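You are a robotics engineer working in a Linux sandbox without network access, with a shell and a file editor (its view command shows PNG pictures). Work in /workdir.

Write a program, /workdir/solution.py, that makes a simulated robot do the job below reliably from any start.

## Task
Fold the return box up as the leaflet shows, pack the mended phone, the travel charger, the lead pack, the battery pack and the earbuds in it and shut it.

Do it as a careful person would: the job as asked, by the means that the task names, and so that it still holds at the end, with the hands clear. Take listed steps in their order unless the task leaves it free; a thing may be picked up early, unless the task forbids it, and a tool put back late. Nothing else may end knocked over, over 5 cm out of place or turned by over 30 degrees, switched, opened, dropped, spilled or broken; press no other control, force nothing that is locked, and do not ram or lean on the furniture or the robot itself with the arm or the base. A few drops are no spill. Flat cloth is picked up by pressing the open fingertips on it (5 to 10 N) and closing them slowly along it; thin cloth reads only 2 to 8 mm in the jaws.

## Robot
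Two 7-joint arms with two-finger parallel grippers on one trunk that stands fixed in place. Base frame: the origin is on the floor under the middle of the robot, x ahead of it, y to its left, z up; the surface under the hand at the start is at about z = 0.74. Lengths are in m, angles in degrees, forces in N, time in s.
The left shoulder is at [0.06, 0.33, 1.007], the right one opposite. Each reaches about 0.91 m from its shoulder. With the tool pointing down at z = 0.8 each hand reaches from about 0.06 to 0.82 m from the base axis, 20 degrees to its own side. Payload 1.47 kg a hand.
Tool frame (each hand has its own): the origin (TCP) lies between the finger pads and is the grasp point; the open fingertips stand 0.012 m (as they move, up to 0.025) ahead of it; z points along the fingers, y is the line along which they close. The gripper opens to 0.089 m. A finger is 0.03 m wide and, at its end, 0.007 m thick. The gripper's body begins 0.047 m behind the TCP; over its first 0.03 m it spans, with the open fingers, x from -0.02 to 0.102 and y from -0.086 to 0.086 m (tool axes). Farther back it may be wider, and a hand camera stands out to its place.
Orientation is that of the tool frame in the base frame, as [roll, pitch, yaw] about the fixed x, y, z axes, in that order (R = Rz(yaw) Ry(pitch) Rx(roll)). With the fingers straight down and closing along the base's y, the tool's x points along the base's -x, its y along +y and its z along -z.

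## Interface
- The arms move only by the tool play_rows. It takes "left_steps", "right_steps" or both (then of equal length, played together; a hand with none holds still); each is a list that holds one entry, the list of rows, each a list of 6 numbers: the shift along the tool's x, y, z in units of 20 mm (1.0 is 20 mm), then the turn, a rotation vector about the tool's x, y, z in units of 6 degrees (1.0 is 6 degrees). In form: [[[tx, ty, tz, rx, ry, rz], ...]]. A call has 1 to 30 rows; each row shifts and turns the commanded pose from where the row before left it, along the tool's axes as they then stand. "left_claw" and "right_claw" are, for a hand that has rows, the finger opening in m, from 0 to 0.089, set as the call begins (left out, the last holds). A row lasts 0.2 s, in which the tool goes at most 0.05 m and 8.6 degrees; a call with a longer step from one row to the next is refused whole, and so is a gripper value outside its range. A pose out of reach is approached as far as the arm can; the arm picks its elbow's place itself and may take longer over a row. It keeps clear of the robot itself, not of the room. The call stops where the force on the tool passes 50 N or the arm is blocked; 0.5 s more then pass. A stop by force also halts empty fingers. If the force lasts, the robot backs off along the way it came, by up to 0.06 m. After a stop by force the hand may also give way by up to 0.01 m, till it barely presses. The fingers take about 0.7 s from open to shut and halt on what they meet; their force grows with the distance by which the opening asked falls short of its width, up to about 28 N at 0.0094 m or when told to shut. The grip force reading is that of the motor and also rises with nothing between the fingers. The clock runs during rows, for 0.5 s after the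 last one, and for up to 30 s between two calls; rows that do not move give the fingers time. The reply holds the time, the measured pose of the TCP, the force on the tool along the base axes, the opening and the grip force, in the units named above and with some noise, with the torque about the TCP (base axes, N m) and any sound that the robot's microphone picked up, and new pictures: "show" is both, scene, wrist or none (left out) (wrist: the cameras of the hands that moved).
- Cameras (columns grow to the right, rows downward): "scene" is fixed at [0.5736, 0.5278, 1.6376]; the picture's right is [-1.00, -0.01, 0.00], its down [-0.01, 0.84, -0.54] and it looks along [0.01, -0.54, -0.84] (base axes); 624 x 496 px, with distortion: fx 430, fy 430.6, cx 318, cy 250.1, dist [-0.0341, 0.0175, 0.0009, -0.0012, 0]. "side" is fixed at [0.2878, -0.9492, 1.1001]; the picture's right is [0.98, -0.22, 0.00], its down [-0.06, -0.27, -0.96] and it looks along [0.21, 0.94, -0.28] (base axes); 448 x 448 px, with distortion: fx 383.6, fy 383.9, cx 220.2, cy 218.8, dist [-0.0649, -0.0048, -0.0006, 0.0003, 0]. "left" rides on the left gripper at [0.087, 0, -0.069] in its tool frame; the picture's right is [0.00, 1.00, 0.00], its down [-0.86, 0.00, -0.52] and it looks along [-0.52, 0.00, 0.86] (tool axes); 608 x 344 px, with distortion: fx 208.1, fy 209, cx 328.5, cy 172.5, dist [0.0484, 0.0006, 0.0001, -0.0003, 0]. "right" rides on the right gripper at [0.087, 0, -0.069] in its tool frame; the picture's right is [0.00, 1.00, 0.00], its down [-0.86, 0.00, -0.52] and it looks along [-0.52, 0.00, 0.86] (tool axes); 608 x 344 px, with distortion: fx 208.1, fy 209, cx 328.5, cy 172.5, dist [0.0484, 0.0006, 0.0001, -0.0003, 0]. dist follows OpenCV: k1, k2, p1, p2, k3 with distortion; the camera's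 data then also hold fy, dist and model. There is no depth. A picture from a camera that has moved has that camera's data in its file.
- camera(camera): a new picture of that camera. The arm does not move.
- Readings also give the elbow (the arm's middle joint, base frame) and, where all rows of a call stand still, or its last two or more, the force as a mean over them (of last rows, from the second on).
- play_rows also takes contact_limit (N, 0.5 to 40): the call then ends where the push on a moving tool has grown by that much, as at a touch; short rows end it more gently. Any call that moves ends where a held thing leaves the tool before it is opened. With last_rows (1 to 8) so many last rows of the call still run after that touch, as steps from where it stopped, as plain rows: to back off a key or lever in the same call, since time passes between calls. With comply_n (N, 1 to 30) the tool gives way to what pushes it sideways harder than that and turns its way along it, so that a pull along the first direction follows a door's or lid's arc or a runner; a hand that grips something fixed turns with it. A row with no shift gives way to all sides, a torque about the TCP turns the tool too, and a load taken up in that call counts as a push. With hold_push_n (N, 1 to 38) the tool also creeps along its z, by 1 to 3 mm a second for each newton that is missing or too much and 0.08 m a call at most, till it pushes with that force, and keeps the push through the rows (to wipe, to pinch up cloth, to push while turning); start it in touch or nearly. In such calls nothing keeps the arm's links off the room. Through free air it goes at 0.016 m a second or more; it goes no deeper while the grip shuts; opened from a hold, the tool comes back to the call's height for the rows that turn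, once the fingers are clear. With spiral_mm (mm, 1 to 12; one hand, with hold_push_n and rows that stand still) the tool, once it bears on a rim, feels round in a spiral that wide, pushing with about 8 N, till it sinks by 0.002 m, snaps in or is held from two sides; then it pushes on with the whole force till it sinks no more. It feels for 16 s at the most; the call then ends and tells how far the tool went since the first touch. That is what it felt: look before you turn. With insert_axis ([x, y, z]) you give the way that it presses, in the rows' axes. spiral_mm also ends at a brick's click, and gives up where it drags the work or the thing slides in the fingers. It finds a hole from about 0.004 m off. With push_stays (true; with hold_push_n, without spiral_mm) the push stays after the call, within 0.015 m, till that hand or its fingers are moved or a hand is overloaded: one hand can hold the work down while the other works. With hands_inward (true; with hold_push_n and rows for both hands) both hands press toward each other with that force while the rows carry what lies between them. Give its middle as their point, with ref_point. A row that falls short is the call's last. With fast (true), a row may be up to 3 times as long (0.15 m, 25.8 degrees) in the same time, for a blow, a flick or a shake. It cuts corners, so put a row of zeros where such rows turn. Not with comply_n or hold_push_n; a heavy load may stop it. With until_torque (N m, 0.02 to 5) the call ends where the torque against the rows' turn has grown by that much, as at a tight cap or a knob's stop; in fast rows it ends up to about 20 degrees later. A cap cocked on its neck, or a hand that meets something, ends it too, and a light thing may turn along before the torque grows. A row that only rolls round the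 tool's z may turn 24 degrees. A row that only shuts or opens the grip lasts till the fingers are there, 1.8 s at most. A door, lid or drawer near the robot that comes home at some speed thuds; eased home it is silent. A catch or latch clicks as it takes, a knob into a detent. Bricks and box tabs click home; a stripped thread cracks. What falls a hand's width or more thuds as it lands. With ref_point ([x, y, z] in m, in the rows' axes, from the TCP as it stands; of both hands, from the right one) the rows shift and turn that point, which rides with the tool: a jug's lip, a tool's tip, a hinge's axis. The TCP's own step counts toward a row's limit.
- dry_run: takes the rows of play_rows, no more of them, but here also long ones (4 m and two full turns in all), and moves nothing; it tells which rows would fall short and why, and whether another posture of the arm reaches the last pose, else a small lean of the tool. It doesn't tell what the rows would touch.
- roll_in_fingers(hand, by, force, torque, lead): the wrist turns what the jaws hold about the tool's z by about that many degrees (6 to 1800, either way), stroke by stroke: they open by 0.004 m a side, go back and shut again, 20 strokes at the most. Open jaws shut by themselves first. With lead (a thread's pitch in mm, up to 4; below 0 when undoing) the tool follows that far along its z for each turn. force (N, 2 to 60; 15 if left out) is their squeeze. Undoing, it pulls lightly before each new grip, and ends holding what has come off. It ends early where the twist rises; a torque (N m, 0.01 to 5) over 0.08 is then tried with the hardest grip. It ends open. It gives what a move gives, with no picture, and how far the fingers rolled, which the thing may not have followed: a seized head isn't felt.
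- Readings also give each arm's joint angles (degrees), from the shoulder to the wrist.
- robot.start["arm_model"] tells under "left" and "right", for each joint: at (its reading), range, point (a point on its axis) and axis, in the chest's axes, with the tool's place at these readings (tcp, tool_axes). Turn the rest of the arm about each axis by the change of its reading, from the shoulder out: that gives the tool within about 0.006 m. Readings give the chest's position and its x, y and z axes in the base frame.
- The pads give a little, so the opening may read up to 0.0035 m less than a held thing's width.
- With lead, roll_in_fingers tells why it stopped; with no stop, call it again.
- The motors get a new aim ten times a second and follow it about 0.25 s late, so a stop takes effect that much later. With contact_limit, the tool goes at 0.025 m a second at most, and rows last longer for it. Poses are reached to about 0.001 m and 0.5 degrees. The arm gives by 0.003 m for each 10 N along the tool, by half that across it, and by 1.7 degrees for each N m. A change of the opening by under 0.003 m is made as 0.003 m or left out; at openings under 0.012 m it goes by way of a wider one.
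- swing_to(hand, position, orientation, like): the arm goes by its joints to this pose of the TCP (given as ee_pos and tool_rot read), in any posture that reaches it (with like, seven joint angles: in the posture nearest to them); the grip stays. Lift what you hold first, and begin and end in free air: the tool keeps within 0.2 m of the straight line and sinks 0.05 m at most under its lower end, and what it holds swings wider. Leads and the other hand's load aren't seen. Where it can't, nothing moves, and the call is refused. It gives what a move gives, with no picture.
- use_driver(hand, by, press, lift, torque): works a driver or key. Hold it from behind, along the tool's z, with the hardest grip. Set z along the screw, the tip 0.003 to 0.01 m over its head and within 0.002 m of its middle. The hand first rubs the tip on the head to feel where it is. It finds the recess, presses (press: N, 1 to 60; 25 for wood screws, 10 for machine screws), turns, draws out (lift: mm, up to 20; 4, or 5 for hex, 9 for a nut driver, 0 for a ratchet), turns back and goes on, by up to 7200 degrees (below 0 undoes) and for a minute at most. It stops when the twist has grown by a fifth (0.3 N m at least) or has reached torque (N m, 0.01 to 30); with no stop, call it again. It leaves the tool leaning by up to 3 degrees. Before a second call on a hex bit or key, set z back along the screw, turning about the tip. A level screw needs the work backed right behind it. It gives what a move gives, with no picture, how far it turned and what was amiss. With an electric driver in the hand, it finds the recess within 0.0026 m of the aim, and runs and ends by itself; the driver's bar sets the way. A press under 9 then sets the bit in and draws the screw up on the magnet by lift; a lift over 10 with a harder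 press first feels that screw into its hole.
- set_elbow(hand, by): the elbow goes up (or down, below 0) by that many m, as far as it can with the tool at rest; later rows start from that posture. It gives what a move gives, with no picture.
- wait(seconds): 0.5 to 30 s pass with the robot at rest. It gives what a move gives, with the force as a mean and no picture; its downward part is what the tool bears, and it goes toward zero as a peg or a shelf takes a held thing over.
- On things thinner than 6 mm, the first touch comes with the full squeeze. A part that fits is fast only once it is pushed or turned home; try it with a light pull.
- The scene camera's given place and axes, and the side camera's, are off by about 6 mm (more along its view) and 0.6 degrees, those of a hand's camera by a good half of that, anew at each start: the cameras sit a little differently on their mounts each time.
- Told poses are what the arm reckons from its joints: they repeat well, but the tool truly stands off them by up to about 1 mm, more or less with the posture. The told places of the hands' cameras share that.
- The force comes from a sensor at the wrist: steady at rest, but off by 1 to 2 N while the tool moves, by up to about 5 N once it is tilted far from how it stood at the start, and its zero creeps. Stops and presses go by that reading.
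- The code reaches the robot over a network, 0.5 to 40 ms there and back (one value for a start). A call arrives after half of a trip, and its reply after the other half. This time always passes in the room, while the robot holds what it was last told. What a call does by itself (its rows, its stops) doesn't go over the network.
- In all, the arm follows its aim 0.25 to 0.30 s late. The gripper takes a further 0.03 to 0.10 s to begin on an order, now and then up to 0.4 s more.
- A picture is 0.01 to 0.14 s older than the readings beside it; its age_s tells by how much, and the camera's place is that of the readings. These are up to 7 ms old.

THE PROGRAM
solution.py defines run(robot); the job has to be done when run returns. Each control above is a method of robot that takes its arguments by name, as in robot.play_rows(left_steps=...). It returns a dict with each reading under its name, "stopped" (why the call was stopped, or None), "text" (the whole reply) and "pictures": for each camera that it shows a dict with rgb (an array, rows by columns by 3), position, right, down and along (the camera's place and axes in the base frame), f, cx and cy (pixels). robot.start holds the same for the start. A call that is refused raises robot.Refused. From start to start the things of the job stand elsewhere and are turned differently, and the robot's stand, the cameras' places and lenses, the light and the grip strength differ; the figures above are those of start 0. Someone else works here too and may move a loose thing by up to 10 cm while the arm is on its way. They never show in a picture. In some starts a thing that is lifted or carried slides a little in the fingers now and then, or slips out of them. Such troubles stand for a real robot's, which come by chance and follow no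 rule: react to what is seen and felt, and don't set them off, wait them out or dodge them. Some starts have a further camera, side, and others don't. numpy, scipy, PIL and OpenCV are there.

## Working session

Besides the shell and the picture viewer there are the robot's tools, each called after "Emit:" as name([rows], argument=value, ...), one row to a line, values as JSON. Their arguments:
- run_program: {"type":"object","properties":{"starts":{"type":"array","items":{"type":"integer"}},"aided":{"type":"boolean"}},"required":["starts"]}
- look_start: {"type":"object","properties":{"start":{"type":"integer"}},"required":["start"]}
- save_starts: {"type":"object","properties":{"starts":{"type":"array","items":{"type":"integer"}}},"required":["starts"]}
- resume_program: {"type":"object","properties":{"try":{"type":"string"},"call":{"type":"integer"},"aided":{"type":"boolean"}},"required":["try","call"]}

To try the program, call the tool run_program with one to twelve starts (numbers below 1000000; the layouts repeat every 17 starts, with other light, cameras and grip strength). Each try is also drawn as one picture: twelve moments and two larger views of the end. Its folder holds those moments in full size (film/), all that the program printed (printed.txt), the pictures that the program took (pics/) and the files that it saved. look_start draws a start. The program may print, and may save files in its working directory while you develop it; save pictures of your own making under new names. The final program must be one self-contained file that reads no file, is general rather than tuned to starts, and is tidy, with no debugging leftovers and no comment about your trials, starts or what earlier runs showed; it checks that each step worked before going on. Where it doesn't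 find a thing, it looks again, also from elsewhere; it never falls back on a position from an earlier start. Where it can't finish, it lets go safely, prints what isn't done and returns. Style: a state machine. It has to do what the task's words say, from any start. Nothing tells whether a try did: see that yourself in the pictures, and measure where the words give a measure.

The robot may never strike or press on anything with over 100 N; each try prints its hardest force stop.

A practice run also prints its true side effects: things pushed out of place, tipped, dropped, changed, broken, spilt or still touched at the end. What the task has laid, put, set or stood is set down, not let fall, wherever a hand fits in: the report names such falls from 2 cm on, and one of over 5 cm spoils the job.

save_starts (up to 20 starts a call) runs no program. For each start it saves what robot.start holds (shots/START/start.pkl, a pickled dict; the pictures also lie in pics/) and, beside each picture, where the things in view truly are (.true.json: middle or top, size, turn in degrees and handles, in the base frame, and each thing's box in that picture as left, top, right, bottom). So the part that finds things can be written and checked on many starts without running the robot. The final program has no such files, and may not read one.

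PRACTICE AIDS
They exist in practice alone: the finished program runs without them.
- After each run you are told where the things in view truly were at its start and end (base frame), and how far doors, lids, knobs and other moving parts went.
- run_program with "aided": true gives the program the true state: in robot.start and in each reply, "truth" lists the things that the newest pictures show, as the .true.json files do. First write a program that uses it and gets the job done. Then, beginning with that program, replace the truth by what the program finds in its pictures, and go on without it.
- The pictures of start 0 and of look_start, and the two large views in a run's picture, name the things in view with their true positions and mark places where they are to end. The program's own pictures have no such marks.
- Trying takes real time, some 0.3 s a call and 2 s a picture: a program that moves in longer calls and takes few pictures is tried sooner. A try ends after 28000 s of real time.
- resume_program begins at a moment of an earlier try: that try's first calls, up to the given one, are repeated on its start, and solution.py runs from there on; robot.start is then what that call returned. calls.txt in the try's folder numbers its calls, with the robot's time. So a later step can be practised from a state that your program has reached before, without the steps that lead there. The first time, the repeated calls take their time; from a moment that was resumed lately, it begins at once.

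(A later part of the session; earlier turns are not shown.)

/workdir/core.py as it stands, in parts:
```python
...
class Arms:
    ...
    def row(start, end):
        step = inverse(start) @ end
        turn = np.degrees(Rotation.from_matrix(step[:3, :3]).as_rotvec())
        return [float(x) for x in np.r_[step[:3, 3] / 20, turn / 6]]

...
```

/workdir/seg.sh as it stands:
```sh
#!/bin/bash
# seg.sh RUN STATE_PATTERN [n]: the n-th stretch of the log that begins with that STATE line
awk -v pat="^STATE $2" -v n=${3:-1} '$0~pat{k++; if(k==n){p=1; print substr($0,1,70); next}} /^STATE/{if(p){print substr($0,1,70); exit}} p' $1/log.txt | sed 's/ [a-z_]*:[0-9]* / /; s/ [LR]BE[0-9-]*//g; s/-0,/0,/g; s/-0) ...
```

Emit:
run_program(starts=[102,103,104,105], aided=true)

```text
start 102: the program ran to its end; ended at 721 s after 413 calls; force stops 0; side effects: none; picture: runs/052_start102/film.png
truly, at the start (base frame, m): return box middle [0.567, 0.0, 0.741], turned -59.0 degrees; mended phone middle [0.384, 0.333, 0.748], turned 27.0 degrees; return box inside top [0.569, 0.001, 0.743], turned -59.0 degrees; travel charger middle [0.543, 0.266, 0.751], turned -50.0 degrees; lead pack middle [0.384, -0.193, 0.75], turned -8.0 degrees; battery pack middle [0.475, -0.32, 0.748], turned 21.0 degrees; earbuds middle [0.554, -0.256, 0.751], turned -55.0 degrees; return box leaflet middle [0.737, -0.355, 0.873], turned -90.0 degrees; return box left side middle [0.497, 0.116, 0.741], turned to 0.0 degrees (shut 90.0, open 0.0); return box left front ear middle [0.423, 0.07, 0.741], turned to -0.0 degrees (shut 90.0, open 0.0); return box right front ear middle [0.563, -0.16, 0.741], turned to -0.0 degrees (shut 90.0, open 0.0); return box left back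 ear middle [0.57, 0.16, 0.741], turned to 0.0 degrees (shut 90.0, open 0.0); return box right side middle [0.638, -0.115, 0.741], turned to 0.0 degrees (shut 90.0, open 0.0); return box left lid wing middle [0.646, 0.194, 0.741], turned to 0.0 degrees (shut 90.0, open 0.0); return box front wall middle [0.495, -0.044, 0.741], turned to -0.0 degrees (shut 90.0, open 0.0); return box wall top middle [0.472, -0.058, 0.741], turned to -0.0 degrees (shut 90.0, open 0.0)
truly, at the end (base frame, m): return box middle [0.448, 0.084, 0.741], turned -83.0 degrees; mended phone middle [0.473, 0.085, 0.751], turned 7.0 degrees; return box inside top [0.45, 0.084, 0.743], turned -83.0 degrees; travel charger middle [0.421, 0.114, 0.754], turned 97.0 degrees; lead pack middle [0.462, 0.007, 0.753], turned -174.0 degrees; battery pack middle [0.444, 0.159, 0.751], turned 6.0 degrees; earbuds middle [0.431, 0.053, 0.754], turned 96.0 degrees; return box left side middle [0.435, 0.195, 0.765], turned to 89.0 degrees (shut 90.0, open 0.0); return box left front ear middle [0.38, 0.159, 0.766], turned to 89.6 degrees (shut 90.0, open 0.0); return box left back ear middle [0.5, 0.176, 0.765], turned to 80.7 degrees (shut 90.0, open 0.0); return box left lid wing middle [0.589, 0.207, 0.796], turned to 95.3 degrees (shut 90.0, open 0.0); shallow cell frame middle [0.403, 0.475, 0.746], turned -90.0 degrees; return box wall top middle [0.39, 0.077, 0.789], turned to 86.4 degrees (shut 90.0, open 0.0); power bank lid middle [0.49, 0.475, 0.751], turned -90.0 degrees; return box inner wall middle [0.394, 0.077, 0.766], turned to 92.7 degrees (shut 90.0, open 0.0); return box front wall middle [0.387, 0.076, 0.765], turned to 89.4 degrees (shut 90.0, open 0.0)
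truly, parts that move: return box left side turns from 90 (shut) to 0 (open) degrees: 0 at the start, 0 to 146.7 on the way, 89 at the end; return box left front ear turns from 90 (shut) to 0 (open) degrees: -0 at the start, -28.1 to 150.7 on the way, 89.6 at the end; return box right front ear turns from 90 (shut) to 0 (open) degrees: -0 at the start, -28.1 to 148.1 on the way, 89.6 at the end; return box left back ear turns from 90 (shut) to 0 (open) degrees: 0 at the start, -28 to 140 on the way, 80.7 at the end; return box right side turns from 90 (shut) to 0 (open) degrees: 0 at the start, 0 to 146.7 on the way, 89 at the end; return box left lid wing turns from 90 (shut) to 0 (open) degrees: 0 at the start, 0 to 159.7 on the way, 95.3 at the end; return box front wall turns from 90 (shut) to 0 (open) degrees: -0 at the start, -0.1 to 90.6 on the way, 89.4 at the end; return box wall top turns from 90 (shut) to 0 (open) degrees: -0 at the start, -0.8 to 97.2 on the way, 86.4 at the end
PACK (packing): the earbuds is not where it was
PACK (packing): the earbuds is not where it was
Not done: shutting the lid

start 103: the program ran to its end; ended at 703 s after 413 calls; force stops 0; side effects: none; picture: runs/052_start103/film.png
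truly, at the start (base frame, m): return box middle [0.47, -0.106, 0.741], turned -88.0 degrees; mended phone middle [0.393, 0.131, 0.748], turned 157.0 degrees; return box inside top [0.472, -0.106, 0.743], turned -88.0 degrees; travel charger middle [0.648, 0.107, 0.751], turned -15.0 degrees; lead pack middle [0.411, -0.424, 0.75], turned -148.0 degrees; battery pack middle [0.552, -0.388, 0.748], turned 17.0 degrees; earbuds middle [0.472, -0.337, 0.751], turned 130.0 degrees; return box right side middle [0.474, -0.241, 0.741], turned to 0.0 degrees (shut 90.0, open 0.0); return box right front ear middle [0.387, -0.244, 0.741], turned to -0.0 degrees (shut 90.0, open 0.0); return box right back ear middle [0.559, -0.239, 0.741], turned to 0.0 degrees (shut 90.0, open 0.0); return box left front ear middle [0.379, 0.026, 0.741], turned to -0.0 degrees (shut 90.0, open 0.0); return box right lid wing middle [0.642, -0.225, 0.741], turned to 0.0 degrees (shut 90.0, open 0.0); return box leaflet middle [0.704, -0.502, 0.873], turned -89.0 degrees; return box left side middle [0.466, 0.029, 0.741], turned to 0.0 degrees (shut 90.0, open 0.0); return box front wall middle [0.385, -0.109, 0.741], turned to -0.0 degrees (shut 90.0, open 0.0); return box back wall middle [0.555, -0.104, 0.741], turned to -0.0 degrees (shut 90.0, open 0.0)
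truly, at the end (base frame, m): return box middle [0.407, -0.054, 0.741], turned -78.0 degrees; mended phone middle [0.428, -0.053, 0.751], turned 12.0 degrees; return box inside top [0.409, -0.054, 0.743], turned -78.0 degrees; travel charger middle [0.374, -0.029, 0.754], turned 102.0 degrees; lead pack middle [0.424, -0.132, 0.753], turned -167.0 degrees; battery pack middle [0.389, 0.022, 0.751], turned 13.0 degrees; earbuds middle [0.386, -0.09, 0.754], turned -77.0 degrees; shallow cell frame middle [0.403, 0.325, 0.746], turned -90.0 degrees; power bank lid middle [0.49, 0.325, 0.751], turned -90.0 degrees; return box right lid wing middle [0.434, -0.156, 0.771], turned to 96.0 degrees (shut 90.0, open 0.0); return box right side middle [0.431, -0.163, 0.765], turned to 89.3 degrees (shut 90.0, open 0.0); return box right front ear middle [0.368, -0.147, 0.765], turned to 89.6 degrees (shut 90.0, open 0.0); power bank sleeve middle [0.58, 0.325, 0.781], turned -90.0 degrees; blue contact plate middle [0.4, 0.475, 0.752], turned -90.0 degrees; return box right back ear middle [0.483, -0.125, 0.765], turned to 89.4 degrees (shut 90.0, open 0.0); red contact plate middle [0.488, 0.475, 0.756], turned -90.0 degrees
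truly, parts that move: return box right side turns from 90 (shut) to 0 (open) degrees: 0 at the start, 0 to 148.2 on the way, 89.3 at the end; return box right front ear turns from 90 (shut) to 0 (open) degrees: -0 at the start, -34.7 to 149 on the way, 89.6 at the end; return box right back ear turns from 90 (shut) to 0 (open) degrees: 0 at the start, -34.6 to 142.9 on the way, 89.4 at the end; return box left front ear turns from 90 (shut) to 0 (open) degrees: -0 at the start, -33.5 to 148.1 on the way, 89.6 at the end; return box right lid wing turns from 90 (shut) to 0 (open) degrees: 0 at the start, 0 to 161.7 on the way, 96 at the end; return box left side turns from 90 (shut) to 0 (open) degrees: 0 at the start, 0 to 147.9 on the way, 89.3 at the end; return box front wall turns from 90 (shut) to 0 (open) degrees: -0 at the start, -0.1 to 91.2 on the way, 89.4 at the end; return box back wall turns from 90 (shut) to 0 (open) degrees: -0 at the start, -0.2 to 90.5 on the way, 87.3 at the end

start 104: the program ran to its end; ended at 834 s after 497 calls; force stops 0; side effects: none; picture: runs/052_start104/film.png
truly, at the start (base frame, m): return box middle [0.544, -0.044, 0.741], turned -68.0 degrees; mended phone middle [0.603, 0.241, 0.748], turned 157.0 degrees; return box inside top [0.545, -0.043, 0.743], turned -68.0 degrees; travel charger middle [0.502, 0.198, 0.751], turned 107.0 degrees; lead pack middle [0.441, -0.316, 0.75], turned -10.0 degrees; battery pack middle [0.563, -0.303, 0.748], turned -67.0 degrees; earbuds middle [0.633, -0.231, 0.751], turned -83.0 degrees; return box left side middle [0.493, 0.082, 0.741], turned to 0.0 degrees (shut 90.0, open 0.0); return box left front ear middle [0.412, 0.049, 0.741], turned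 to -0.0 degrees (shut 90.0, open 0.0); return box left back ear middle [0.572, 0.113, 0.741], turned to 0.0 degrees (shut 90.0, open 0.0); return box front wall middle [0.465, -0.075, 0.741], turned to -0.0 degrees (shut 90.0, open 0.0); return box right front ear middle [0.513, -0.201, 0.741], turned to -0.0 degrees (shut 90.0, open 0.0); return box inner wall middle [0.415, -0.095, 0.741], turned to -0.0 degrees (shut 90.0, open 0.0); return box wall top middle [0.44, -0.085, 0.741], turned to -0.0 degrees (shut 90.0, open 0.0); return box left lid wing middle [0.653, 0.134, 0.741], turned to 0.0 degrees (shut 90.0, open 0.0); return box back wall middle [0.623, -0.012, 0.741], turned to -0.0 degrees (shut 90.0, open 0.0)
truly, at the end (base frame, m): return box middle [0.44, -0.001, 0.741], turned -77.0 degrees; mended phone middle [0.464, 0.003, 0.751], turned 14.0 degrees; return box inside top [0.442, 0.0, 0.743], turned -77.0 degrees; travel charger middle [0.409, 0.024, 0.754], turned 104.0 degrees; lead pack middle [0.463, -0.077, 0.753], turned -166.0 degrees; battery pack middle [0.423, 0.071, 0.751], turned -166.0 degrees; earbuds middle [0.425, -0.036, 0.754], turned -75.0 degrees; shallow cell frame middle [0.453, 0.375, 0.746], turned -90.0 degrees; power bank lid middle [0.54, 0.375, 0.751], turned -90.0 degrees; return box left lid wing middle [0.42, 0.104, 0.771], turned to 89.8 degrees (shut 90.0, open 0.0); return box left side middle [0.415, 0.108, 0.765], turned to 89.2 degrees (shut 90.0, open 0.0); return box right side middle [0.466, -0.11, 0.765], turned to 89.2 degrees (shut 90.0, open 0.0); return box right lid wing middle [0.469, -0.103, 0.771], turned to 94.9 degrees (shut 90.0, open 0.0); return box right front ear middle [0.402, -0.095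, 0.765], turned to 89.6 degrees (shut 90.0, open 0.0); return box left back ear middle [0.478, 0.096, 0.765], turned to 89.4 degrees (shut 90.0, open 0.0); power bank sleeve middle [0.63, 0.375, 0.781], turned -90.0 degrees
truly, parts that move: return box left side turns from 90 (shut) to 0 (open) degrees: 0 at the start, 0 to 146.5 on the way, 89.2 at the end; return box left front ear turns from 90 (shut) to 0 (open) degrees: -0 at the start, -27.9 to 148.2 on the way, 89.6 at the end; return box left back ear turns from 90 (shut) to 0 (open) degrees: 0 at the start, -27.9 to 143.2 on the way, 89.4 at the end; return box front wall turns from 90 (shut) to 0 (open) degrees: -0 at the start, -0.1 to 90.8 on the way, 89.4 at the end; return box right front ear turns from 90 (shut) to 0 (open) degrees: -0 at the start, -25.6 to 147.1 on the way, 89.6 at the end; return box inner wall turns from 90 (shut) to 0 (open) degrees: -0 at the start, -0 to 109 on the way, 88.9 at the end; return box wall top turns from 90 (shut) to 0 (open) degrees: -0 at the start, -0 to 98.5 on the way, 90.3 at the end; return box left lid wing turns from 90 (shut) to 0 (open) degrees: 0 at the start, 0 to 158.9 on the way, 89.8 at the end
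FOLD (flap): the flap does not come up
PACK (packing): the mended phone is not where it was
PACK (packing): the mended phone is not where it was
PACK (packing): the mended phone is not where it was
PACK (packing): the mended phone is not where it was
PACK (packing): the mended phone is not where it was
PACK (packing): the battery pack is not between the fingers

start 105: the program ran to its end; ended at 710 s after 479 calls; force stops 0; side effects: none; picture: runs/052_start105/film.png
truly, at the start (base frame, m): return box middle [0.49, 0.008, 0.741], turned -93.0 degrees; mended phone middle [0.486, 0.217, 0.748], turned 61.0 degrees; return box inside top [0.491, 0.008, 0.743], turned -93.0 degrees; travel charger middle [0.617, 0.27, 0.751], turned -141.0 degrees; lead pack middle [0.46, -0.296, 0.75], turned -52.0 degrees; battery pack middle [0.602, -0.211, 0.748], turned 92.0 degrees; earbuds middle [0.601, -0.31, 0.751], turned -92.0 degrees; return box left front ear middle [0.41, 0.148, 0.741], turned to -0.0 degrees (shut 90.0, open 0.0); return box left side middle [0.498, 0.143, 0.741], turned to 0.0 degrees (shut 90.0, open 0.0); return box front wall middle [0.405, 0.013, 0.741], turned to -0.0 degrees (shut 90.0, open 0.0); return box wall top middle [0.378, 0.014, 0.741], turned to -0.0 degrees (shut 90.0, open 0.0); return box left back ear middle [0.582, 0.138, 0.741], turned to 0.0 degrees (shut 90.0, open 0.0); return box inner wall middle [0.351, 0.016, 0.741], turned to -0.0 degrees (shut 90.0, open 0.0); return box back wall middle [0.575, 0.003, 0.741], turned to -0.0 degrees (shut 90.0, open 0.0); return box right front ear middle [0.395, -0.122, 0.741], turned to -0.0 degrees (shut 90.0, open 0.0); return box right side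 middle [0.482, -0.127, 0.741], turned to 0.0 degrees (shut 90.0, open 0.0)
truly, at the end (base frame, m): return box middle [0.445, 0.039, 0.741], turned -74.0 degrees; mended phone middle [0.469, 0.045, 0.751], turned 16.0 degrees; return box inside top [0.447, 0.039, 0.743], turned -74.0 degrees; travel charger middle [0.416, 0.065, 0.754], turned -74.0 degrees; lead pack middle [0.472, -0.036, 0.753], turned -164.0 degrees; battery pack middle [0.602, -0.211, 0.748], turned 92.0 degrees; earbuds middle [0.435, 0.004, 0.754], turned -74.0 degrees; return box left lid wing middle [0.547, 0.179, 0.82], turned to 90.6 degrees (shut 90.0, open 0.0); return box left side middle [0.415, 0.147, 0.765], turned to 89.0 degrees (shut 90.0, open 0.0); shallow cell frame middle [0.453, 0.425, 0.746], turned -90.0 degrees; return box left back ear middle [0.481, 0.138, 0.765], turned to 84.3 degrees (shut 90.0, open 0.0); return box left front ear middle [0.367, 0.102, 0.766], turned to 89.6 degrees (shut 90.0, open 0.0); power bank lid middle [0.54, 0.425, 0.751], turned -90.0 degrees; return box right front ear middle [0.412, -0.057, 0.766], turned to 89.6 degrees (shut 90.0, open 0.0); return box right side middle [0.476, -0.069, 0.765], turned to 89.0 degrees (shut 90.0, open 0.0); power bank sleeve middle [0.63, 0.425, 0.781], turned -90.0 degrees
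truly, parts that move: return box left front ear turns from 90 (shut) to 0 (open) degrees: -0 at the start, -31.9 to 148.7 on the way, 89.6 at the end; return box left side turns from 90 (shut) to 0 (open) degrees: 0 at the start, 0 to 147.6 on the way, 89 at the end; return box front wall turns from 90 (shut) to 0 (open) degrees: -0 at the start, -0.1 to 91.1 on the way, 89.4 at the end; return box wall top turns from 90 (shut) to 0 (open) degrees: -0 at the start, -0.6 to 94.2 on the way, 85.7 at the end; return box left back ear turns from 90 (shut) to 0 (open) degrees: 0 at the start, -31.9 to 139.3 on the way, 84.3 at the end; return box inner wall turns from 90 (shut) to 0 (open) degrees: -0 at the start, -1.2 to 109.7 on the way, 93.4 at the end; return box back wall turns from 90 (shut) to 0 (open) degrees: -0 at the start, -0.2 to 81.7 on the way, 37.1 at the end; return box right front ear turns from 90 (shut) to 0 (open) degrees: -0 at the start, -27.2 to 148.4 on the way, 89.6 at the end
PACK (packing): something is in the way of the load
PACK (packing): something is in the way of the load
PACK (packing): something is in the way of the load
PACK (packing): the battery pack is not where it was
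PACK (packing): the battery pack is not where it was
PACK (packing): the battery pack is not where it was
PACK (packing): the battery pack is not where it was
PACK (packing): the battery pack is not where it was
PACK (packing): the battery pack is not where it was
PACK (packing): the battery pack is not where it was
PACK (packing): the battery pack is not where it was
PACK (packing): the battery pack is not where it was
PACK (packing): the battery pack is not where it was
Not done: packing, shutting the lid
```

```bash
cd /workdir; cat > ov.sh <<'EOF'
#!/bin/bash
# overview of a run: states, troubles, clicks
grep -v '^  things\|^  track' $1/log.txt | grep -v '^#' | sed 's/\[\[.*//; s/  */ /g' | cut -c1-${W:-150}
EOF
chmod +x ov.sh; ./ov.sh runs/052_start102; grep -c click runs/052_start10?/log.txt
```

```text
 locate left side err [1.1 0.6 0.3] {} 
STATE SIDE left side call 21 24s [567.6 1.1 31.3] 
 locate left side err [0.9 0.5 0.3] {} 
STATE SLIDE right side call 50 89s [566.5 -0.1 31.3] -> [453. 60. 16.] 
 locate right side err [0.9 0.5 0.3] {} 
STATE SIDE right side call 60 106s [453.8 60.8 16.3] 
 locate right side err [-0.1 -0.1 0.4] {} 
STATE SLIDE front wall call 88 170s [452.9 60.9 16.4] -> [437. 80. 8.] 
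 locate front wall err [ 0.7 0.2 -0.4] {} 
STATE FRONT_WALL front wall call 98 184s [437.6 81.3 8.6] 
 locate front wall err [ 0.9 -0. -0.1] {} 
STATE FOLD left wing call 147 258s [440.9 83.1 7.9] 
 locate left wing err [ 0.3 0.3 -0.3] {} 
STATE FOLD right wing call 166 297s [440.2 84.3 7.7] 
 locate right wing err [ 0.8 -0.9 0.6] {} 
STATE FOLD flap call 187 340s [441. 82.2 8.6] 
 locate flap err [0.8 0.5 0.4] {} 
STATE RAISE_LID raising the lid call 204 367s [440.7 83.6 8.4] 
 locate raising the lid err [0.8 0.6 0.3] {'left wing': (100, 90)} 
STATE PACK packing call 217 395s [440.7 81.7 8.3] 
 plan mended phone 3 left 44 [117.3 -0. -0. ] [464.4 85.2 8.3]
 inhand mended phone slide (tool axes) [-0.8 0.2 0.2] tilt 0 w 43.9
 inhand mended phone slide (tool axes) [-0.9 0.1 4. ] tilt 0 w 43.9
 placed mended phone [ 1.4 -1.4 0.7] tilt 0
 locate packing err [0.9 1.3 0.3] {'left wing': (100, 90)} 
STATE PACK packing call 235 420s [440.7 82.4 8.3] 
 plan travel charger 16 left 42 [ 40.1 -10.7 -9. ] [413.4 109.8 -81.7]
 inhand travel charger slide (tool axes) [-1.7 -0.1 -0.1] tilt 0 w 42.0
 inhand travel charger slide (tool axes) [-1.8 0. 0.6] tilt 0 w 42.0
 placed travel charger [ -0.1 0.6 179.7] tilt 0
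 locate packing err [ 0.7 -0. 0. ] {'back wall': (37, 24)} 
STATE PACK packing call 254 452s [441.7 82.1 8. ] 
 plan earbuds 7 right 48 [34.7 -0. -0. ] [422.4 50.1 98. ]
PRINT PACK (packing): the earbuds is not where it was
 locate packing err [ 0.4 0.3 -0. ] {'back wall': (37, 24)} 
STATE PACK packing call 265 464s [441.3 82.3 8. ] 
 plan earbuds 7 right 48 [35.5 -0. -0. ] [422.1 50.3 98. ]
PRINT PACK (packing): the earbuds is not where it was
 locate packing err [ 0.8 0.9 -0.3] {'back wall': (37, 24)} 
STATE PACK packing call 276 477s [441.6 83. 7.7] 
 plan earbuds 7 right 48 [34.4 -0. -0. ] [422.2 51.1 -82.3]
 inhand earbuds slide (tool axes) [-2.2 1.8 -0. ] tilt 0 w 48.0
 inhand earbuds slide (tool axes) [-3.5 -0.4 0.1] tilt 0 w 48.0
 placed earbuds [ 0.5 2.7 179.3] tilt 0
 locate packing err [ 0.5 0.8 -0.3] {'back wall': (37, 24)} 
STATE PACK packing call 294 505s [441.4 82.9 7.7] 
 plan lead pack 4 right 68 [-97.5 -0. -0. ] [454.9 6. 7.7]
 inhand lead pack slide (tool axes) [-0.1 -0.2 0. ] tilt 0 w 67.2
 inhand lead pack slide (tool axes) [-1.7 1. 0. ] tilt 1 w 67.2
 placed lead pack [ 2. -1.3 179.3] tilt 0
 locate packing err [ 0.6 1. -0.3] {'back wall': (37, 25)} 
STATE PACK packing call 312 533s [441.5 83. 7.7] 
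 plan battery pack 4 right 58 [111.1 -0. -0. ] [433.1 160.1 7.7]
 inhand battery pack slide (tool axes) [-2.8 -0.6 0.1] tilt 0 w 58.1
 inhand battery pack slide (tool axes) [-1.9 0.9 0.7] tilt 0 w 58.1
 placed battery pack [ 2.6 -2.5 -0.7] tilt 0
 locate packing err [ 0.7 1. -0.3] {'back wall': (37, 25)} 
STATE SHUT shutting the lid call 330 558s [441.6 83. 7.7] 
 locate shutting the lid err [ 0.9 1.1 -0.5] {} 
STATE SHUT shutting the lid call 350 599s [442.7 83.2 7.5] 
 locate shutting the lid err [ 0.7 -0. 0.2] {'flap': (56, 46)} 
STATE SHUT shutting the lid call 370 639s [444.7 83.1 7.2] 
 locate shutting the lid err [ 0.4 -0.9 0. ] {} 
STATE SHUT shutting the lid call 390 678s [446.5 83.2 7. ] 
 locate shutting the lid err [ 0.4 -0.6 -0.2] {} 
STATE DONE shutting the lid call 410 717s [448.5 83.4 6.8] 
PRINT Not done: shutting the lid
runs/052_start102/log.txt:8
runs/052_start103/log.txt:8
runs/052_start104/log.txt:8
runs/052_start105/log.txt:8
```

```bash
cd /workdir && cat src/d_things.py src/e_bench.py src/g_plans.py
```

```text
# ---------------------------------------------------------------- seeing the things

Sighting = namedtuple('Sighting', 'pose support share')


def contrast(view, name):
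    """An image in which a thing is brighter than both the wood and the card."""
    if name == 'earbuds':
        return 1.1 * view.red + 0.7 * view.blue
    return view.colour @ np.float32({'mended phone': (-0.8, 0, 0.2), 'travel charger': (-0.8, 0, 0),
                                     'lead pack': (2, -2, 0), 'battery pack': (-1, 0.3, 0)}[name])


def stain(view, name):
    """The pixels that have a thing's colour."""
    red, blue, bright = view.red, view.blue, view.colour[..., 1]
    return {
        'mended phone': (blue - red > 0.8) & (blue > 0.45) & (bright < 1.3),
        'travel charger': (bright < 0.7) & (blue > 0.17) & (blue - red < 0.85) & (red > -0.5),
        'earbuds': (red > -0.03) & (blue > 0.25),
        'lead pack': (red > 0.1) & (blue < 0.15),
        'battery pack': (red < -0.5) & (blue < 0.45),
    }[name].astype(np.uint8) * view.clear


def silhouette(view, name, pose):
    """Points on a thing's outline in the picture: in its own frame, as pixels, and their normals."""
    hull = HULLS[name]
    pixels = view.project(carry(pose, hull))
    order = cv2.convexHull(pixels.astype(np.float32), returnPoints=False).ravel()
    order = np.r_[order, order[0]]
    run = np.r_[0, np.cumsum(length(np.diff(pixels[order], axis=0), axis=1))]
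    stations = np.linspace(0, run[-1], 64, endpoint=False)
    points, ahead = (np.stack([np.interp(stations + lead, run, axis) for axis in hull[order].T], 1)
                     for lead in (0, 0.1))
    pixel, ahead = view.project(carry(pose, [points, ahead]))
    normal = unit((ahead - pixel) @ [[0, 1], [-1, 0]])
    return points, pixel, normal * np.sign(np.sum(normal * (pixel - pixel.mean(0)), 1, keepdims=True))


def fit_thing(view, name, pose_at, start, stiffness, reaches=(5, 3, 2)):
    """Fits a thing's outline to the picture's edges. `pose_at` makes its pose from the fitted values."""
    image = contrast(view, name)
    values = start = np.array(start, float)
    for reach in (*reaches, None):
        points, pixel, normal = silhouette(view, name, pose_at(values))
        offset, found = snap(image, pixel, normal, reach or 2)
        shown = sample(view.clear, pixel[None])[0] > 0
        found &= shown
        if reach is None:
            return Sighting(pose_at(values), found.sum() / max(shown.sum(), 1), shown.mean())
        target = (pixel + offset[:, None] * normal)[found]

        def misfit(change):
            pixels = view.project(carry(pose_at(start + change), points[found]))
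            return np.r_[np.sum((pixels - target) * normal[found], 1), change * stiffness]

        values = start + least_squares(misfit, values - start, loss='cauchy', f_scale=reach / 3,
                                       x_scale='jac', max_nfev=10, ftol=1e-3).x


def best_match(view, name, spot):
    """The place and yaw near a spot at which a thing's outline parts the picture most sharply."""
    image = contrast(view, name)
    height = THINGS[name].size[2] / 2
    middle = view.project(spot + height * UP)
    scale = view.focal[0] / length(spot - view.camera[:3, 3])
    shifts = corners(*[np.linspace(-1, 1, 21) * scale * max(THINGS[name].size) * 0.3] * 2)
    best = -np.inf, None
    for yaw in range(0, 180, 10):
        _, pixel, normal = silhouette(view, name, shifted(planar(0, 0, yaw), spot))
        pixel, normal = pixel[::2] + shifts[:, None], normal[::2] * max(1.5, 2.5 * scale)
        drop = np.clip(sample(image, pixel - normal) - sample(image, pixel + normal), -0.3, 0.3)
        scores = np.where(sample(view.clear, pixel) > 0, drop, 0.08).mean(1)
        if scores.max() > best[0]:
            best = scores.max(), (*view.on_level(middle + shifts[scores.argmax()], spot[2] + height)[:2], yaw)
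    return best[1]


def sightings(view, name, level_at):
    """Whatever in a picture has the colour and shape of a thing that lies flat on the bench or the card."""
    size, coloured = THINGS[name].size, stain(view, name)
    plain = (abs(view.red + 0.1) < 0.27) & (view.blue < 0.55) & (view.colour[..., 1] > 0.4) & (coloured == 0)
    _, _, boxes, middles = cv2.connectedComponentsWithStats(
        cv2.morphologyEx(cv2.medianBlur(coloured, 3), cv2.MORPH_CLOSE, disc(3)))
    for (_, _, wide, high, area), middle in zip(boxes[1:], middles[1:]):
        spot = view.on_level(middle, size[2] * 0.7)
        level, scale = level_at(spot), view.focal[0] / ((spot - view.camera[:3, 3]) @ view.camera[:3, 2])
        if level is None or area < 0.08 * size[0] * size[1] * scale ** 2 or max(wide, high) > 2 * length(size) * scale:
            continue
        sighting = fit_thing(view, name, lambda values: shifted(planar(*values), level * UP),
                             best_match(view, name, np.r_[spot[:2], level]), 0.01)
        if sighting.support < 0.6 or sighting.share < 0.55:
            continue
        inside = fill(np.zeros_like(coloured), view.project(carry(sighting.pose, HULLS[name])))
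        ring = (cv2.dilate(inside, disc(6)) - cv2.dilate(inside, disc(3))) & view.clear
        rim = (cv2.dilate(inside, disc(3)) - cv2.erode(inside, disc(1))) & view.clear
        is_screen = name == 'travel charger' and stain(view, 'mended phone')[rim > 0].mean() > 0.15
        if coloured[inside & view.clear > 0].mean() > 0.1 and plain[ring > 0].mean() > 0.6 and not is_screen:
            yield sighting


def find_thing(views, name, level_at):
    """A thing's pose: the nearest sighting among those that agree best, or None."""
    found = [(sighting, length(sighting.pose[:3, 3] - view.camera[:3, 3]))
             for view in views for sighting in sightings(view, name, level_at)]

    def merit(entry):
        votes = sum((other.support - 0.6) * other.share for other, _ in found
                    if mismatch(other.pose, entry[0].pose)[0] < 20)
        return votes + entry[0].support * entry[0].share - entry[1] / 1000

    return max(found, key=merit)[0].pose if found else None


# ---------------------------------------------------------------- the bench

class Bench:
    """The bench's front edge and back wall, and the room that its furnishings leave."""

    LEAFLET_SLANT = 0.45
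    STAND_FRONT = 175.0

    def __init__(self, views, box, things):
        total, count = 0, 0
        for view in views:
            wood = (abs(view.red) < 0.07) & (abs(view.blue) < 0.12) & (view.colour[..., 1] > 0.3)
            wood = cv2.morphologyEx(cv2.medianBlur(wood.astype(np.uint8), 3), cv2.MORPH_OPEN, disc(3))
            wood, seen = view.from_above(wood.astype(np.float32))
            total, count = total + wood * seen, count + seen
        share = total / np.maximum(count, 1)
        rise = np.convolve(np.sum(share > 0.7, 1), (1, 1, 1, -1, -1, -1), 'same')
        front = np.argmax(rise[:100])
        self.edge, self.wall = GRID[[front, front + 110 + np.argmin(rise[front + 110:])], 0, 0]
        loose = np.zeros(share.shape, np.uint8)
        for outline in panel_outlines(box, {}) + [carry(pose, HULLS[name] * 1.3) for name, pose in things.items()]:
            fill(loose, cells_of(outline))
        free = (share > 0.15) | (cv2.dilate(loose, disc(3)) > 0) | (GRID[..., 0] < self.edge + 12)
        free = cv2.morphologyEx(free.astype(np.uint8), cv2.MORPH_CLOSE, disc(2))
        self.distance = CELL * np.subtract(*(cv2.distanceTransform(mask, cv2.DIST_L2, 5) for mask in (free, 1 - free)))

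    def room(self, points):
        """How far points are from the furnishings. The leaflet leans back, which gives more room higher up."""
        cells = cells_of(points - points[..., 2:] * (self.LEAFLET_SLANT, 0, 0)).round().astype(int)
        row, column = (np.clip(cells[..., 1 - axis], 0, size - 1) for axis, size in enumerate(self.distance.shape))
        return np.minimum(self.distance[row, column], self.wall - points[..., 0])

    def cropped(self, view):
        """The view, with whatever is white among the furnishings no longer taken for card."""
        rows, columns = np.indices(view.clear.shape)
        view.card[self.room(view.on_level(np.stack([columns, rows], -1), 0)) < 8] = 0
        return view


# ---------------------------------------------------------------- where to work on the box

HAND_CORNERS = hand_outline(0, 200)
SHUT_HAND = hand_outline(0, 12)


def hindrance(boxes, step, bench, spare=0.0):
    """For each pose of the box, by how much it lacks the reach, room and support that a step needs."""
    worst = 0
    for hand, pose in step.poses:
        tools = boxes @ pose
        points = carry(tools, HAND_CORNERS)
        cramped = excess(10 + spare, bench.room(points).min(1)) + excess(bench.STAND_FRONT + spare, tools[:, 0, 3])
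        worst = np.maximum(worst, strain(tools, hand, spare) + cramped)
    front = carry(boxes, corners((-61.5,), (-111.5, 0, 111.5), (0,)))[..., 0] - bench.edge
    return worst + excess(np.add((-35, 4, -35), spare / 2), front).max(1)


def sweep_of(box, place, folds):
    """The points that the box, and the fingers which slide it, pass through on the way to a place."""
    points = np.r_[box_points(folds), carry(SIDE_GRIP, hand_outline(30, 30))]
    way = np.array([planar(*values) for values in np.linspace(place_of(box), place_of(place), 9)])
    return carry(way, points).reshape(-1, 3)


def work_zone(box, place, folds, step):
    """The points near the bench that have to be free of things for a step done at a place."""
    points = [carry(place @ pose, SHUT_HAND) for _, pose in step.poses]
    points = np.concatenate(points + ([] if place is box else [sweep_of(box, place, folds)]))
    return points[points[:, 2] < 40]


def in_the_way(zone, things):
    return [name for name, pose in things.items() if len(zone) and gap(zone, *thing_block(name, pose)).min() < 7]


def choose_place(box, folds, steps, bench, things):
    """Where the box should lie for the next step: as it lies if that will do, else where most steps can be done."""
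    if hindrance(box[None], steps[0], bench)[0] < 1:
        return box
    places = corners(bench.edge + np.arange(65, 260, 8), np.arange(-120, 201, 20), np.arange(-16, 41, 4))
    boxes = np.array([planar(*values) for values in places])
    cost = 3 * hindrance(boxes, steps[0], bench, 8) + length((places - place_of(box)) * (1, 1, 2), axis=1) / 25
    best = np.argsort(cost)[:1200]
    boxes, cost, card = boxes[best], cost[best], carry(boxes[best], box_points(folds))
    cost += 3 * (excess(15, bench.room(card).min(1)) + excess(bench.STAND_FRONT + 20, card[..., 0].min(1)))
    for step in steps[1:]:
        cost += np.minimum(hindrance(boxes, step, bench, 5), 12) / 3
    best = np.argsort(cost)[:60]
    moved = [len(in_the_way(work_zone(box, place, folds, steps[0]), things)) for place in boxes[best]]
    place = boxes[best[np.argmin(cost[best] + 3 * np.array(moved))]]
    return box if length((place_of(place) - place_of(box)) * (1, 1, 3)) < 8 else place


# ---------------------------------------------------------------- how to carry a thing

# grip: the tool's pose in the thing's frame. goal: the thing's pose once it is set down.
Transfer = namedtuple('Transfer', 'cost hand width grip goal')
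HOVER_HEIGHT = 62.0
APPROACH_HEIGHT = 120.0


def grips_of(name):
    """The ways to take a thing from above, upright or tilted about the line on which the jaws close."""
    width, depth, height = THINGS[name].size
    for heading, across, cost in ((90, width, 0), (-90, width, 0), (0, depth, 2), (180, depth, 2)):
        for tilt in (0, -14, 14, -28, 28) if across < 75 else ():
            axes = attitude(heading, tilt * cos(heading), tilt * sin(heading))
            level = height - 11 if across > 60 else 5
            yield cost + abs(tilt) / 5, across, fingertip((0, 0, level + 12 * abs(sin(tilt))), axes, across)


def awkwardness(hand, tool, opening, bench, blocks):
    """By how much a hand that comes down to a pose lacks reach and room."""
    tools = np.array([tool, raised(tool, HOVER_HEIGHT), raised(tool, APPROACH_HEIGHT)])
    points = carry(tools[:2], hand_outline(opening, 14)).reshape(-1, 3)
    nearest = min(gap(points, *block).min() for block in blocks)
    return (strain(tools, hand).max() + stretch(tool, hand) / 200 + excess(10, bench.room(points).min())
            + excess(7, nearest) + 3 * excess(1, nearest))


def plan_transfer(name, pose, goals, bench, blocks):
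    """The easiest way to bring a thing to one of the goals, which come with a cost each."""
    picks = sorted(((cost + awkwardness(hand, pose @ grip, width + 16, bench, blocks), hand, width, grip)
                    for cost, width, grip in grips_of(name) for hand in HANDS), key=lambda pick: pick[0])
    best = Transfer(np.inf, *[None] * 4)
    for (cost, hand, width, grip), (extra, goal) in itertools.product(picks, goals):
        if cost + extra < best.cost - 2:
            total = cost + extra + awkwardness(hand, goal @ grip, width + 5, bench, blocks)
            best = min(best, Transfer(total, hand, width, grip, goal), key=lambda transfer: transfer.cost)
    return best


def parking_goals(name, pose, box, zone, bench, others):
    """Free spots on a thing's side of the box, the better the nearer they are and the farther from the zone."""
    radius = length(THINGS[name].size[:2]) / 2
    spots = GRID[::5, ::5].reshape(-1, 3)
    same_side = carry(inverse(box), spots)[:, 1] * carry(inverse(box), pose[:3, 3])[1] > 0
    spots = spots[same_side & (spots[:, 0] > bench.edge + radius + 15) & (bench.room(spots) > radius + 25)]
    distance = cKDTree(zone[:, :2]).query(spots[:, :2])[0] - radius
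    cost = (excess(100, distance) / 8 + excess(25, distance) + length(spots - pose[:3, 3], axis=1) / 80
            + excess(spots[:, 0], 620) / 10)
    for block in others:
        cost += excess(radius + 30, gap(spots, *block))
    return [(cost[index] + extra, planar(*spots[index, :2], yaw)) for index in np.argsort(cost)[:8]
            for extra, yaw in ((0, yaw_of(pose)), *((1, yaw_of(box) + turn) for turn in (0, 90, 180, 270)))]
```

```bash
cd /workdir && ./seg.sh runs/052_start102 SHUT | sed 's/ [LR]FE[0-9]*//g; s/ [LR]S[0-9]*//g; s/ [FIW][WT][0-9]*//g'; grep click runs/052_start102/log.txt | cut -c1-130
```

```text
STATE SHUT shutting the lid call 330 558s [441.6  83.    7.7]   [[45, 
#331 563s L(221,21,175.4) F(0,1,0) R(-89,0,114.5) F(0,0,0) w70.3 | LLW95 L-1 LF52 B(441,82,8)
#332 565s L(211,21,68.2) F(0,1,0) R(-78,-1,34.9) F(0,0,0) w70.3 | LLW95 L-3 LF47 B(442,82,8)
#333 567s L(75,21,132.5) F(0,0,0) | L-2 B(442,82,8)
#334 570s L(35,21,74.5) F(0,1,0) | BW22 B(442,82,8)
#335 572s R(-101,1,78.6) F(1,0,0) w70.3 | BW22 B(442,82,8)
#336 574s R(-64,0,56.2) F(0,0,0) w70.3 | BW22 B(442,82,8)
#337 575s L(32,21,69.5) F(1,0,0) R(-65,0,55.1) F(0,0,0) w70.3 | BW22 B(442,82,8)
#338 576s L(30,21,64.1) F(0,1,0) R(-65,0,55.2) F(0,0,0) w70.3 | BW22 B(442,82,8)
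#339 577s L(28,21,58.8) F(0,1,0) R(-66,0,55.1) F(0,0,0) w70.3 | BW22 B(442,82,8)
#340 578s R(-81,0,85.7) F(0,0,0) w70.3 | BW22 B(442,82,8)
#341 578s L(28,21,54.2) F(0,0,0) | BW22 B(442,82,8)
#342 580s R(-53,0,56.5) F(0,0,0) w70.3 | BW22 B(442,82,8)
#343 582s R(-53,0,50.2) F(-1,-1,12) w71.3 | BW22 B(442,82,8)
#344 583s L(16,22,99.5) F(1,2,0) | BW22 B(442,82,8)
#345 591s L(16,22,99.3) F(1,2,1) R(-53,0,50.2) F(-1,-3,12) w71.3 | BW23 B(442,82,8)
#346 592s L(16,23,98.8) F(1,0,0) R(-55,-3,86.8) F(1,0,0) w69.1 stopped in row 2 (right hand): the held thing left the tool; the commanded pose is now the measured one | L
#347 593s L(14,19,100.1) F(0,1,0) R(-54,0,106.6) F(0,-1,1) w69.1 | BW23 B(442,82,8)
#348 599s L(51,120,190.3) F(0,1,0) R(51,-120,189.5) F(0,0,0) | LLW95 RLW95 B(442,82,8)
  locate shutting the lid err [ 0.9  1.1 -0.5] {} 
STATE SHUT shutting the lid call 350 599s [442.7  83.2   7.5]   [[28, 
#135 239s click_tabs:1446 R(11,-54,51.0) F(0,-0,0) | LS90 LFE90 RFE90 RS90 FW90 WT70 IW110 RBE80 B(443,83,7)
#136 240s click_tabs:1447 R(-57,-44,56.5) F(0,0,-0) | LS90 LFE90 RFE90 LBE80 RS90 FW90 WT71 IW110 RBE80 B(443,83,7)
#137 242s click_tabs:1448 R(-56,-42,50.0) F(-3,-0,34) heard: click, click | LS90 LFE90 RFE90 LBE80 RS90 FW90 WT85 IW96 RBE80 B(442
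#138 245s click_tabs:1450 L(-58,65,8.7) F(1,-0,0) w10.8 | LS90 LFE90 RFE90 LBE80 RS90 FW91 WT91 IW88 RBE80 B(442,86,8)
#139 246s click_tabs:1450 L(-59,65,7.8) F(0,0,0) w13.7 | LS90 LFE90 RFE90 LBE80 RS90 FW91 WT91 IW88 RBE80 B(442,86,8)
#140 248s click_tabs:1450 L(-59,65,8.8) F(0,0,0) w35.5 | LS90 LFE90 RFE90 LBE80 RS90 FW91 WT91 IW88 RBE80 B(442,86,8)
#141 249s click_tabs:1451 L(-57,63,100.2) F(1,0,0) w35.5 | LS90 LFE90 RFE90 LBE80 RS90 FW91 WT91 IW88 RBE80 B(442,86,8)
#142 250s click_tabs:1452 R(-61,-47,80.8) F(0,0,0) | LS90 LFE90 RFE90 LBE80 RS90 FW89 WT91 IW88 RBE80 B(440,83,8)
```

View /workdir/runs/052_start102/film.png

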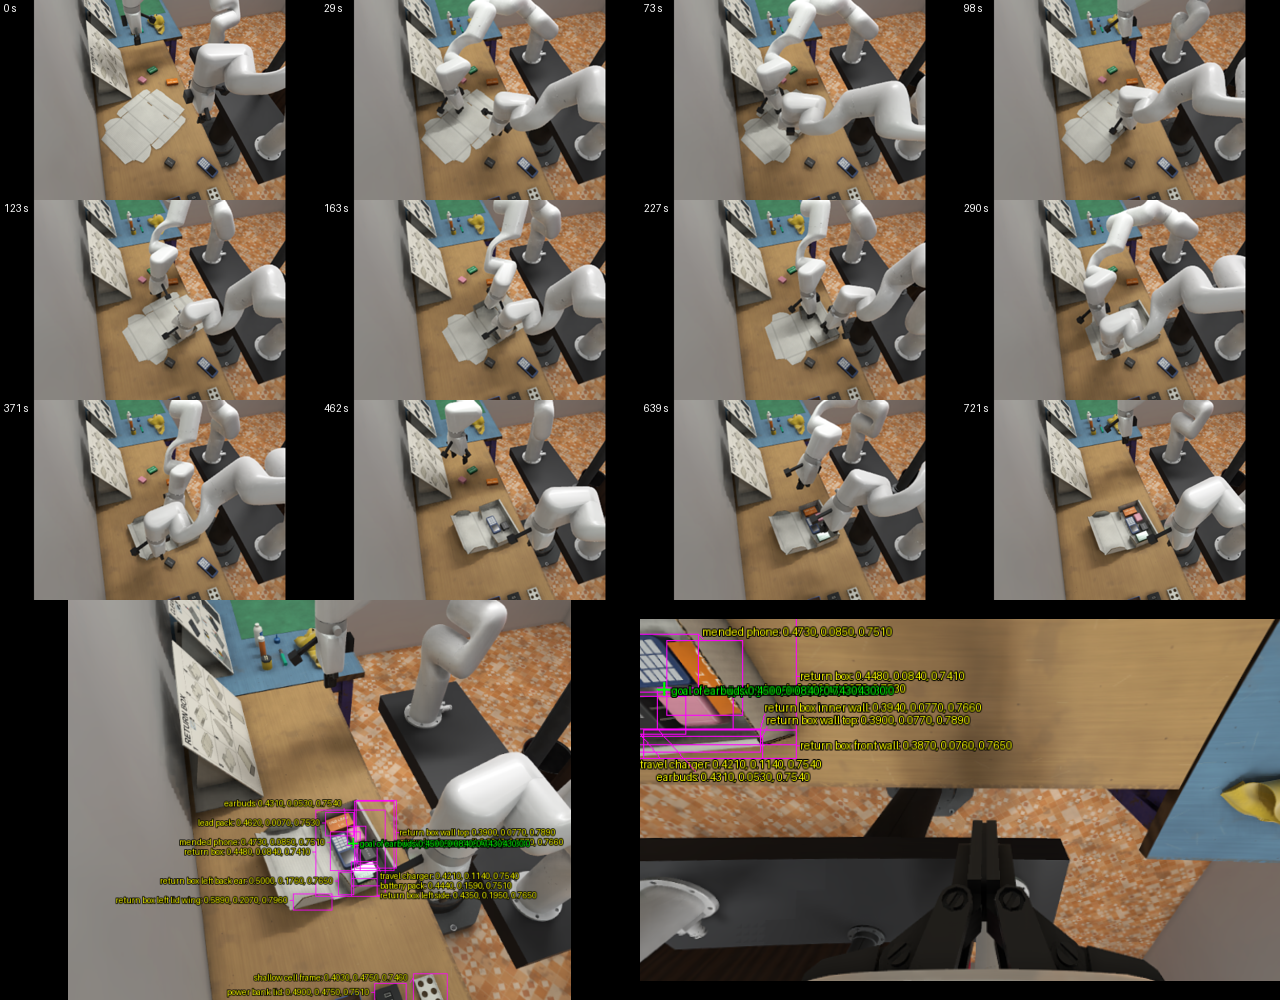

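```bash
cd /workdir && cat > f.sh <<'EOF'
#!/bin/bash
# drop the formed walls' angles from a log
sed 's/ [LR]FE[0-9]*//g; s/ [LR]S[0-9]*//g; s/ [FIW][WT][0-9]*//g; s/ B(.*//; s/stopped in row.*measured one/LEFT-TOOL/'
EOF
chmod +x f.sh; ./seg.sh runs/052_start102 RAISE | ./f.sh;  ./seg.sh runs/052_start102 PACK 1 | ./f.sh; ./seg.sh runs/052_start102 PACK 2 | ./f.sh; ./seg.sh runs/052_start102 PACK 3 | ./f.sh
```

```text
STATE RAISE_LID raising the lid call 204 367s [440.7  83.6   8.4]   [[
#205 371s L(168,107,56.1) F(0,0,0) w30.0 R(20,-20,7.1) F(-1,-1,4) | LLW95
#206 373s R(21,-20,6.4) F(-1,-1,14) | LLW95
#207 375s L(168,106,5.5) F(1,0,0) w30.0 | LLW95
#208 377s L(168,107,5.7) F(1,2,0) w3.1 | LLW90
#209 382s L(68,107,107.6) F(2,3,-5) w2.9 | LLW90 BW82
#210 384s L(68,107,107.4) F(2,3,-4) w2.9 R(21,-20,6.6) F(-1,-1,15) | LLW90 BW82
#211 386s L(136,106,77.4) F(0,0,-2) w2.9 | LLW90 BW44
#212 388s L(136,106,77.6) F(0,0,-1) w30.0 | LLW90 BW38
#213 390s L(100,131,169.4) F(0,0,0) w30.0 | LLW90 BW37
#214 392s L(100,130,169.9) F(0,0,0) w30.0 R(19,-22,90.7) F(0,0,0) | LLW90 BW37 L-1
#215 395s L(50,120,190.5) F(1,1,0) R(50,-120,190.1) F(0,0,0) | LLW90 RLW95 LF52
  locate raising the lid err [0.8 0.6 0.3] {'left wing': (100, 90)} 
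  things {'mend': '2,0', 'trav': '1,0', 'earb': '1,0', 'lead': '1,1', 'batt': '2,0'}
STATE PACK packing call 217 395s [440.7  81.7   8.3]   [[69, -28, -46,
STATE PACK packing call 217 395s [440.7  81.7   8.3]   [[69, -28, -46,
  plan mended phone 3 left 44 [117.3  -0.   -0. ] [464.4  85.2   8.3]
#218 397s L(50,122,190.6) F(0,0,0) R(50,-118,190.0) F(0,0,0) | LLW90 RLW95 LF52
#219 399s R(-95,-371,219.6) F(0,0,0) | LLW90 BW37 L-1 LF52
#220 403s L(-19,257,65.4) F(0,0,0) w60.0 | LLW90
#222 404s L(-21,257,29.0) F(0,0,0) w60.0 | LLW90
#223 406s L(-20,258,7.8) F(0,0,0) w60.0 | LLW90
#224 408s L(-20,258,5.1) F(0,0,0) w43.9 | LLW90
  inhand mended phone slide (tool axes) [-0.8  0.2  0.2] tilt 0 w 43.9
#226 411s L(25,-1,61.9) F(0,0,-1) w43.9 | BW37 L-1
  inhand mended phone slide (tool axes) [-0.9  0.1  4. ] tilt 0 w 43.9
#228 412s L(26,1,33.3) F(0,1,0) w43.9 | BW37 L-1
#229 414s L(25,-1,12.2) F(1,0,0) w43.9 stopped in row 1 (left hand): the force on the tool changed by as much as was asked; the commanded pose now lies on the row's line,
#230 415s L(25,-1,13.1) F(1,0,0) w49.2 | BW37
#231 416s L(25,-1,81.6) F(0,0,0) w49.2 | BW37 L-1
  placed mended phone [ 1.4 -1.4  0.7] tilt 0
#232 417s L(26,-1,101.1) F(0,0,0) w49.2 R(-96,-372,219.5) F(0,0,0) | BW37 L-1
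#233 420s L(50,119,190.2) F(0,0,0) R(50,-120,189.8) F(0,0,0) | LLW90 RLW95 LF52
  locate packing err [0.9 1.3 0.3] {'left wing': (100, 90)} 
  things {'trav': '1,0', 'earb': '1,0', 'lead': '1,1', 'batt': '2,0', 'mend': '1,0'}
STATE PACK packing call 235 420s [440.7  82.4   8.3]   [[65, -25, -42,
STATE PACK packing call 235 420s [440.7  82.4   8.3]   [[65, -25, -42,
  plan travel charger 16 left 42 [ 40.1 -10.7  -9. ] [413.4 109.8 -81.7]
#236 422s L(50,118,190.2) F(0,0,0) R(50,-121,189.7) F(0,0,0) | LLW90 RLW95 LF52
#237 424s R(-95,-373,221.1) F(0,0,1) | LLW90 BW37 L-1 LF52
#238 427s L(128,167,64.4) F(0,0,0) w58.3 | LLW90 BW37 L-1 LF52
#240 428s L(128,168,36.1) F(1,0,0) w58.3 | LLW92 BW29 L-1 LF52
#241 430s L(129,168,11.0) F(0,0,0) w58.3 | LLW97 BW25 L-1 LF52
#242 432s L(129,168,8.7) F(0,0,0) w42.0 | LLW97 BW24 L-1 LF52
  inhand travel charger slide (tool axes) [-1.7 -0.1 -0.1] tilt 0 w 42.0
#244 438s L(-22,36,65.7) F(0,0,0) w42.0 | BW24
#245 440s L(-23,30,66.4) F(0,0,0) w42.0 | BW24
  inhand travel charger slide (tool axes) [-1.8  0.   0.6] tilt 0 w 42.0
#247 440s L(-23,31,36.7) F(1,0,0) w42.0 | BW24
#248 442s L(-23,31,12.0) F(1,0,0) w42.0 stopped in row 1 (left hand): the force on the tool changed by as much as was asked; the commanded pose now lies on the row's line
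#249 444s L(-23,31,12.7) F(0,0,0) w47.3 | BW24
#250 445s L(-23,31,81.0) F(0,0,0) w47.3 | BW24
  placed travel charger [ -0.1   0.6 179.7] tilt 0
#251 446s L(-23,31,101.0) F(0,0,0) w47.3 R(-95,-373,220.8) F(0,0,0) | BW24
#252 452s L(50,119,190.2) F(1,0,0) R(50,-120,190.3) F(0,0,0) | LLW95 RLW95
  locate packing err [ 0.7 -0.   0. ] {'back wall': (37, 24)} 
  things {'earb': '1,0', 'lead': '1,1', 'batt': '1,0', 'mend': '0,2', 'trav': '1,0'}
STATE PACK packing call 254 452s [441.7  82.1   8. ]   [[48, -21, -26,
STATE PACK packing call 254 452s [441.7  82.1   8. ]   [[48, -21, -26,
  plan earbuds 7 right 48 [34.7 -0.  -0. ] [422.4  50.1  98. ]
#255 453s L(48,119,190.2) F(1,0,0) R(50,-119,190.4) F(0,0,0) | LLW95 RLW95
#256 454s L(-11,221,220.2) F(0,0,0) | BW24 RLW95 L-1 LF52
#257 457s R(65,-349,65.6) F(0,0,0) w64.3 | LLW95 RLW95
PRINT PACK (packing): the earbuds is not where it was
#259 458s L(-11,222,220.0) F(0,0,0) | LLW95 RLW95
#260 460s R(64,-349,67.6) F(0,0,0) w72.5 | LLW95 RLW95
#261 461s R(64,-350,177.0) F(1,0,0) w72.5 | LLW95 RLW95
#262 462s L(-11,222,220.0) F(0,0,0) R(64,-350,176.7) F(1,0,0) w72.5 | LLW95 RLW95
#263 464s L(51,121,189.7) F(1,0,0) R(50,-119,189.4) F(1,0,0) | LLW95 RLW95
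  locate packing err [ 0.4  0.3 -0. ] {'back wall': (37, 24)} 
  things {'lead': '1,1', 'batt': '1,0', 'mend': '1,2', 'trav': '0,0', 'earb': '1,1'}
STATE PACK packing call 265 464s [441.3  82.3   8. ]   [[47, -21, -26,
```

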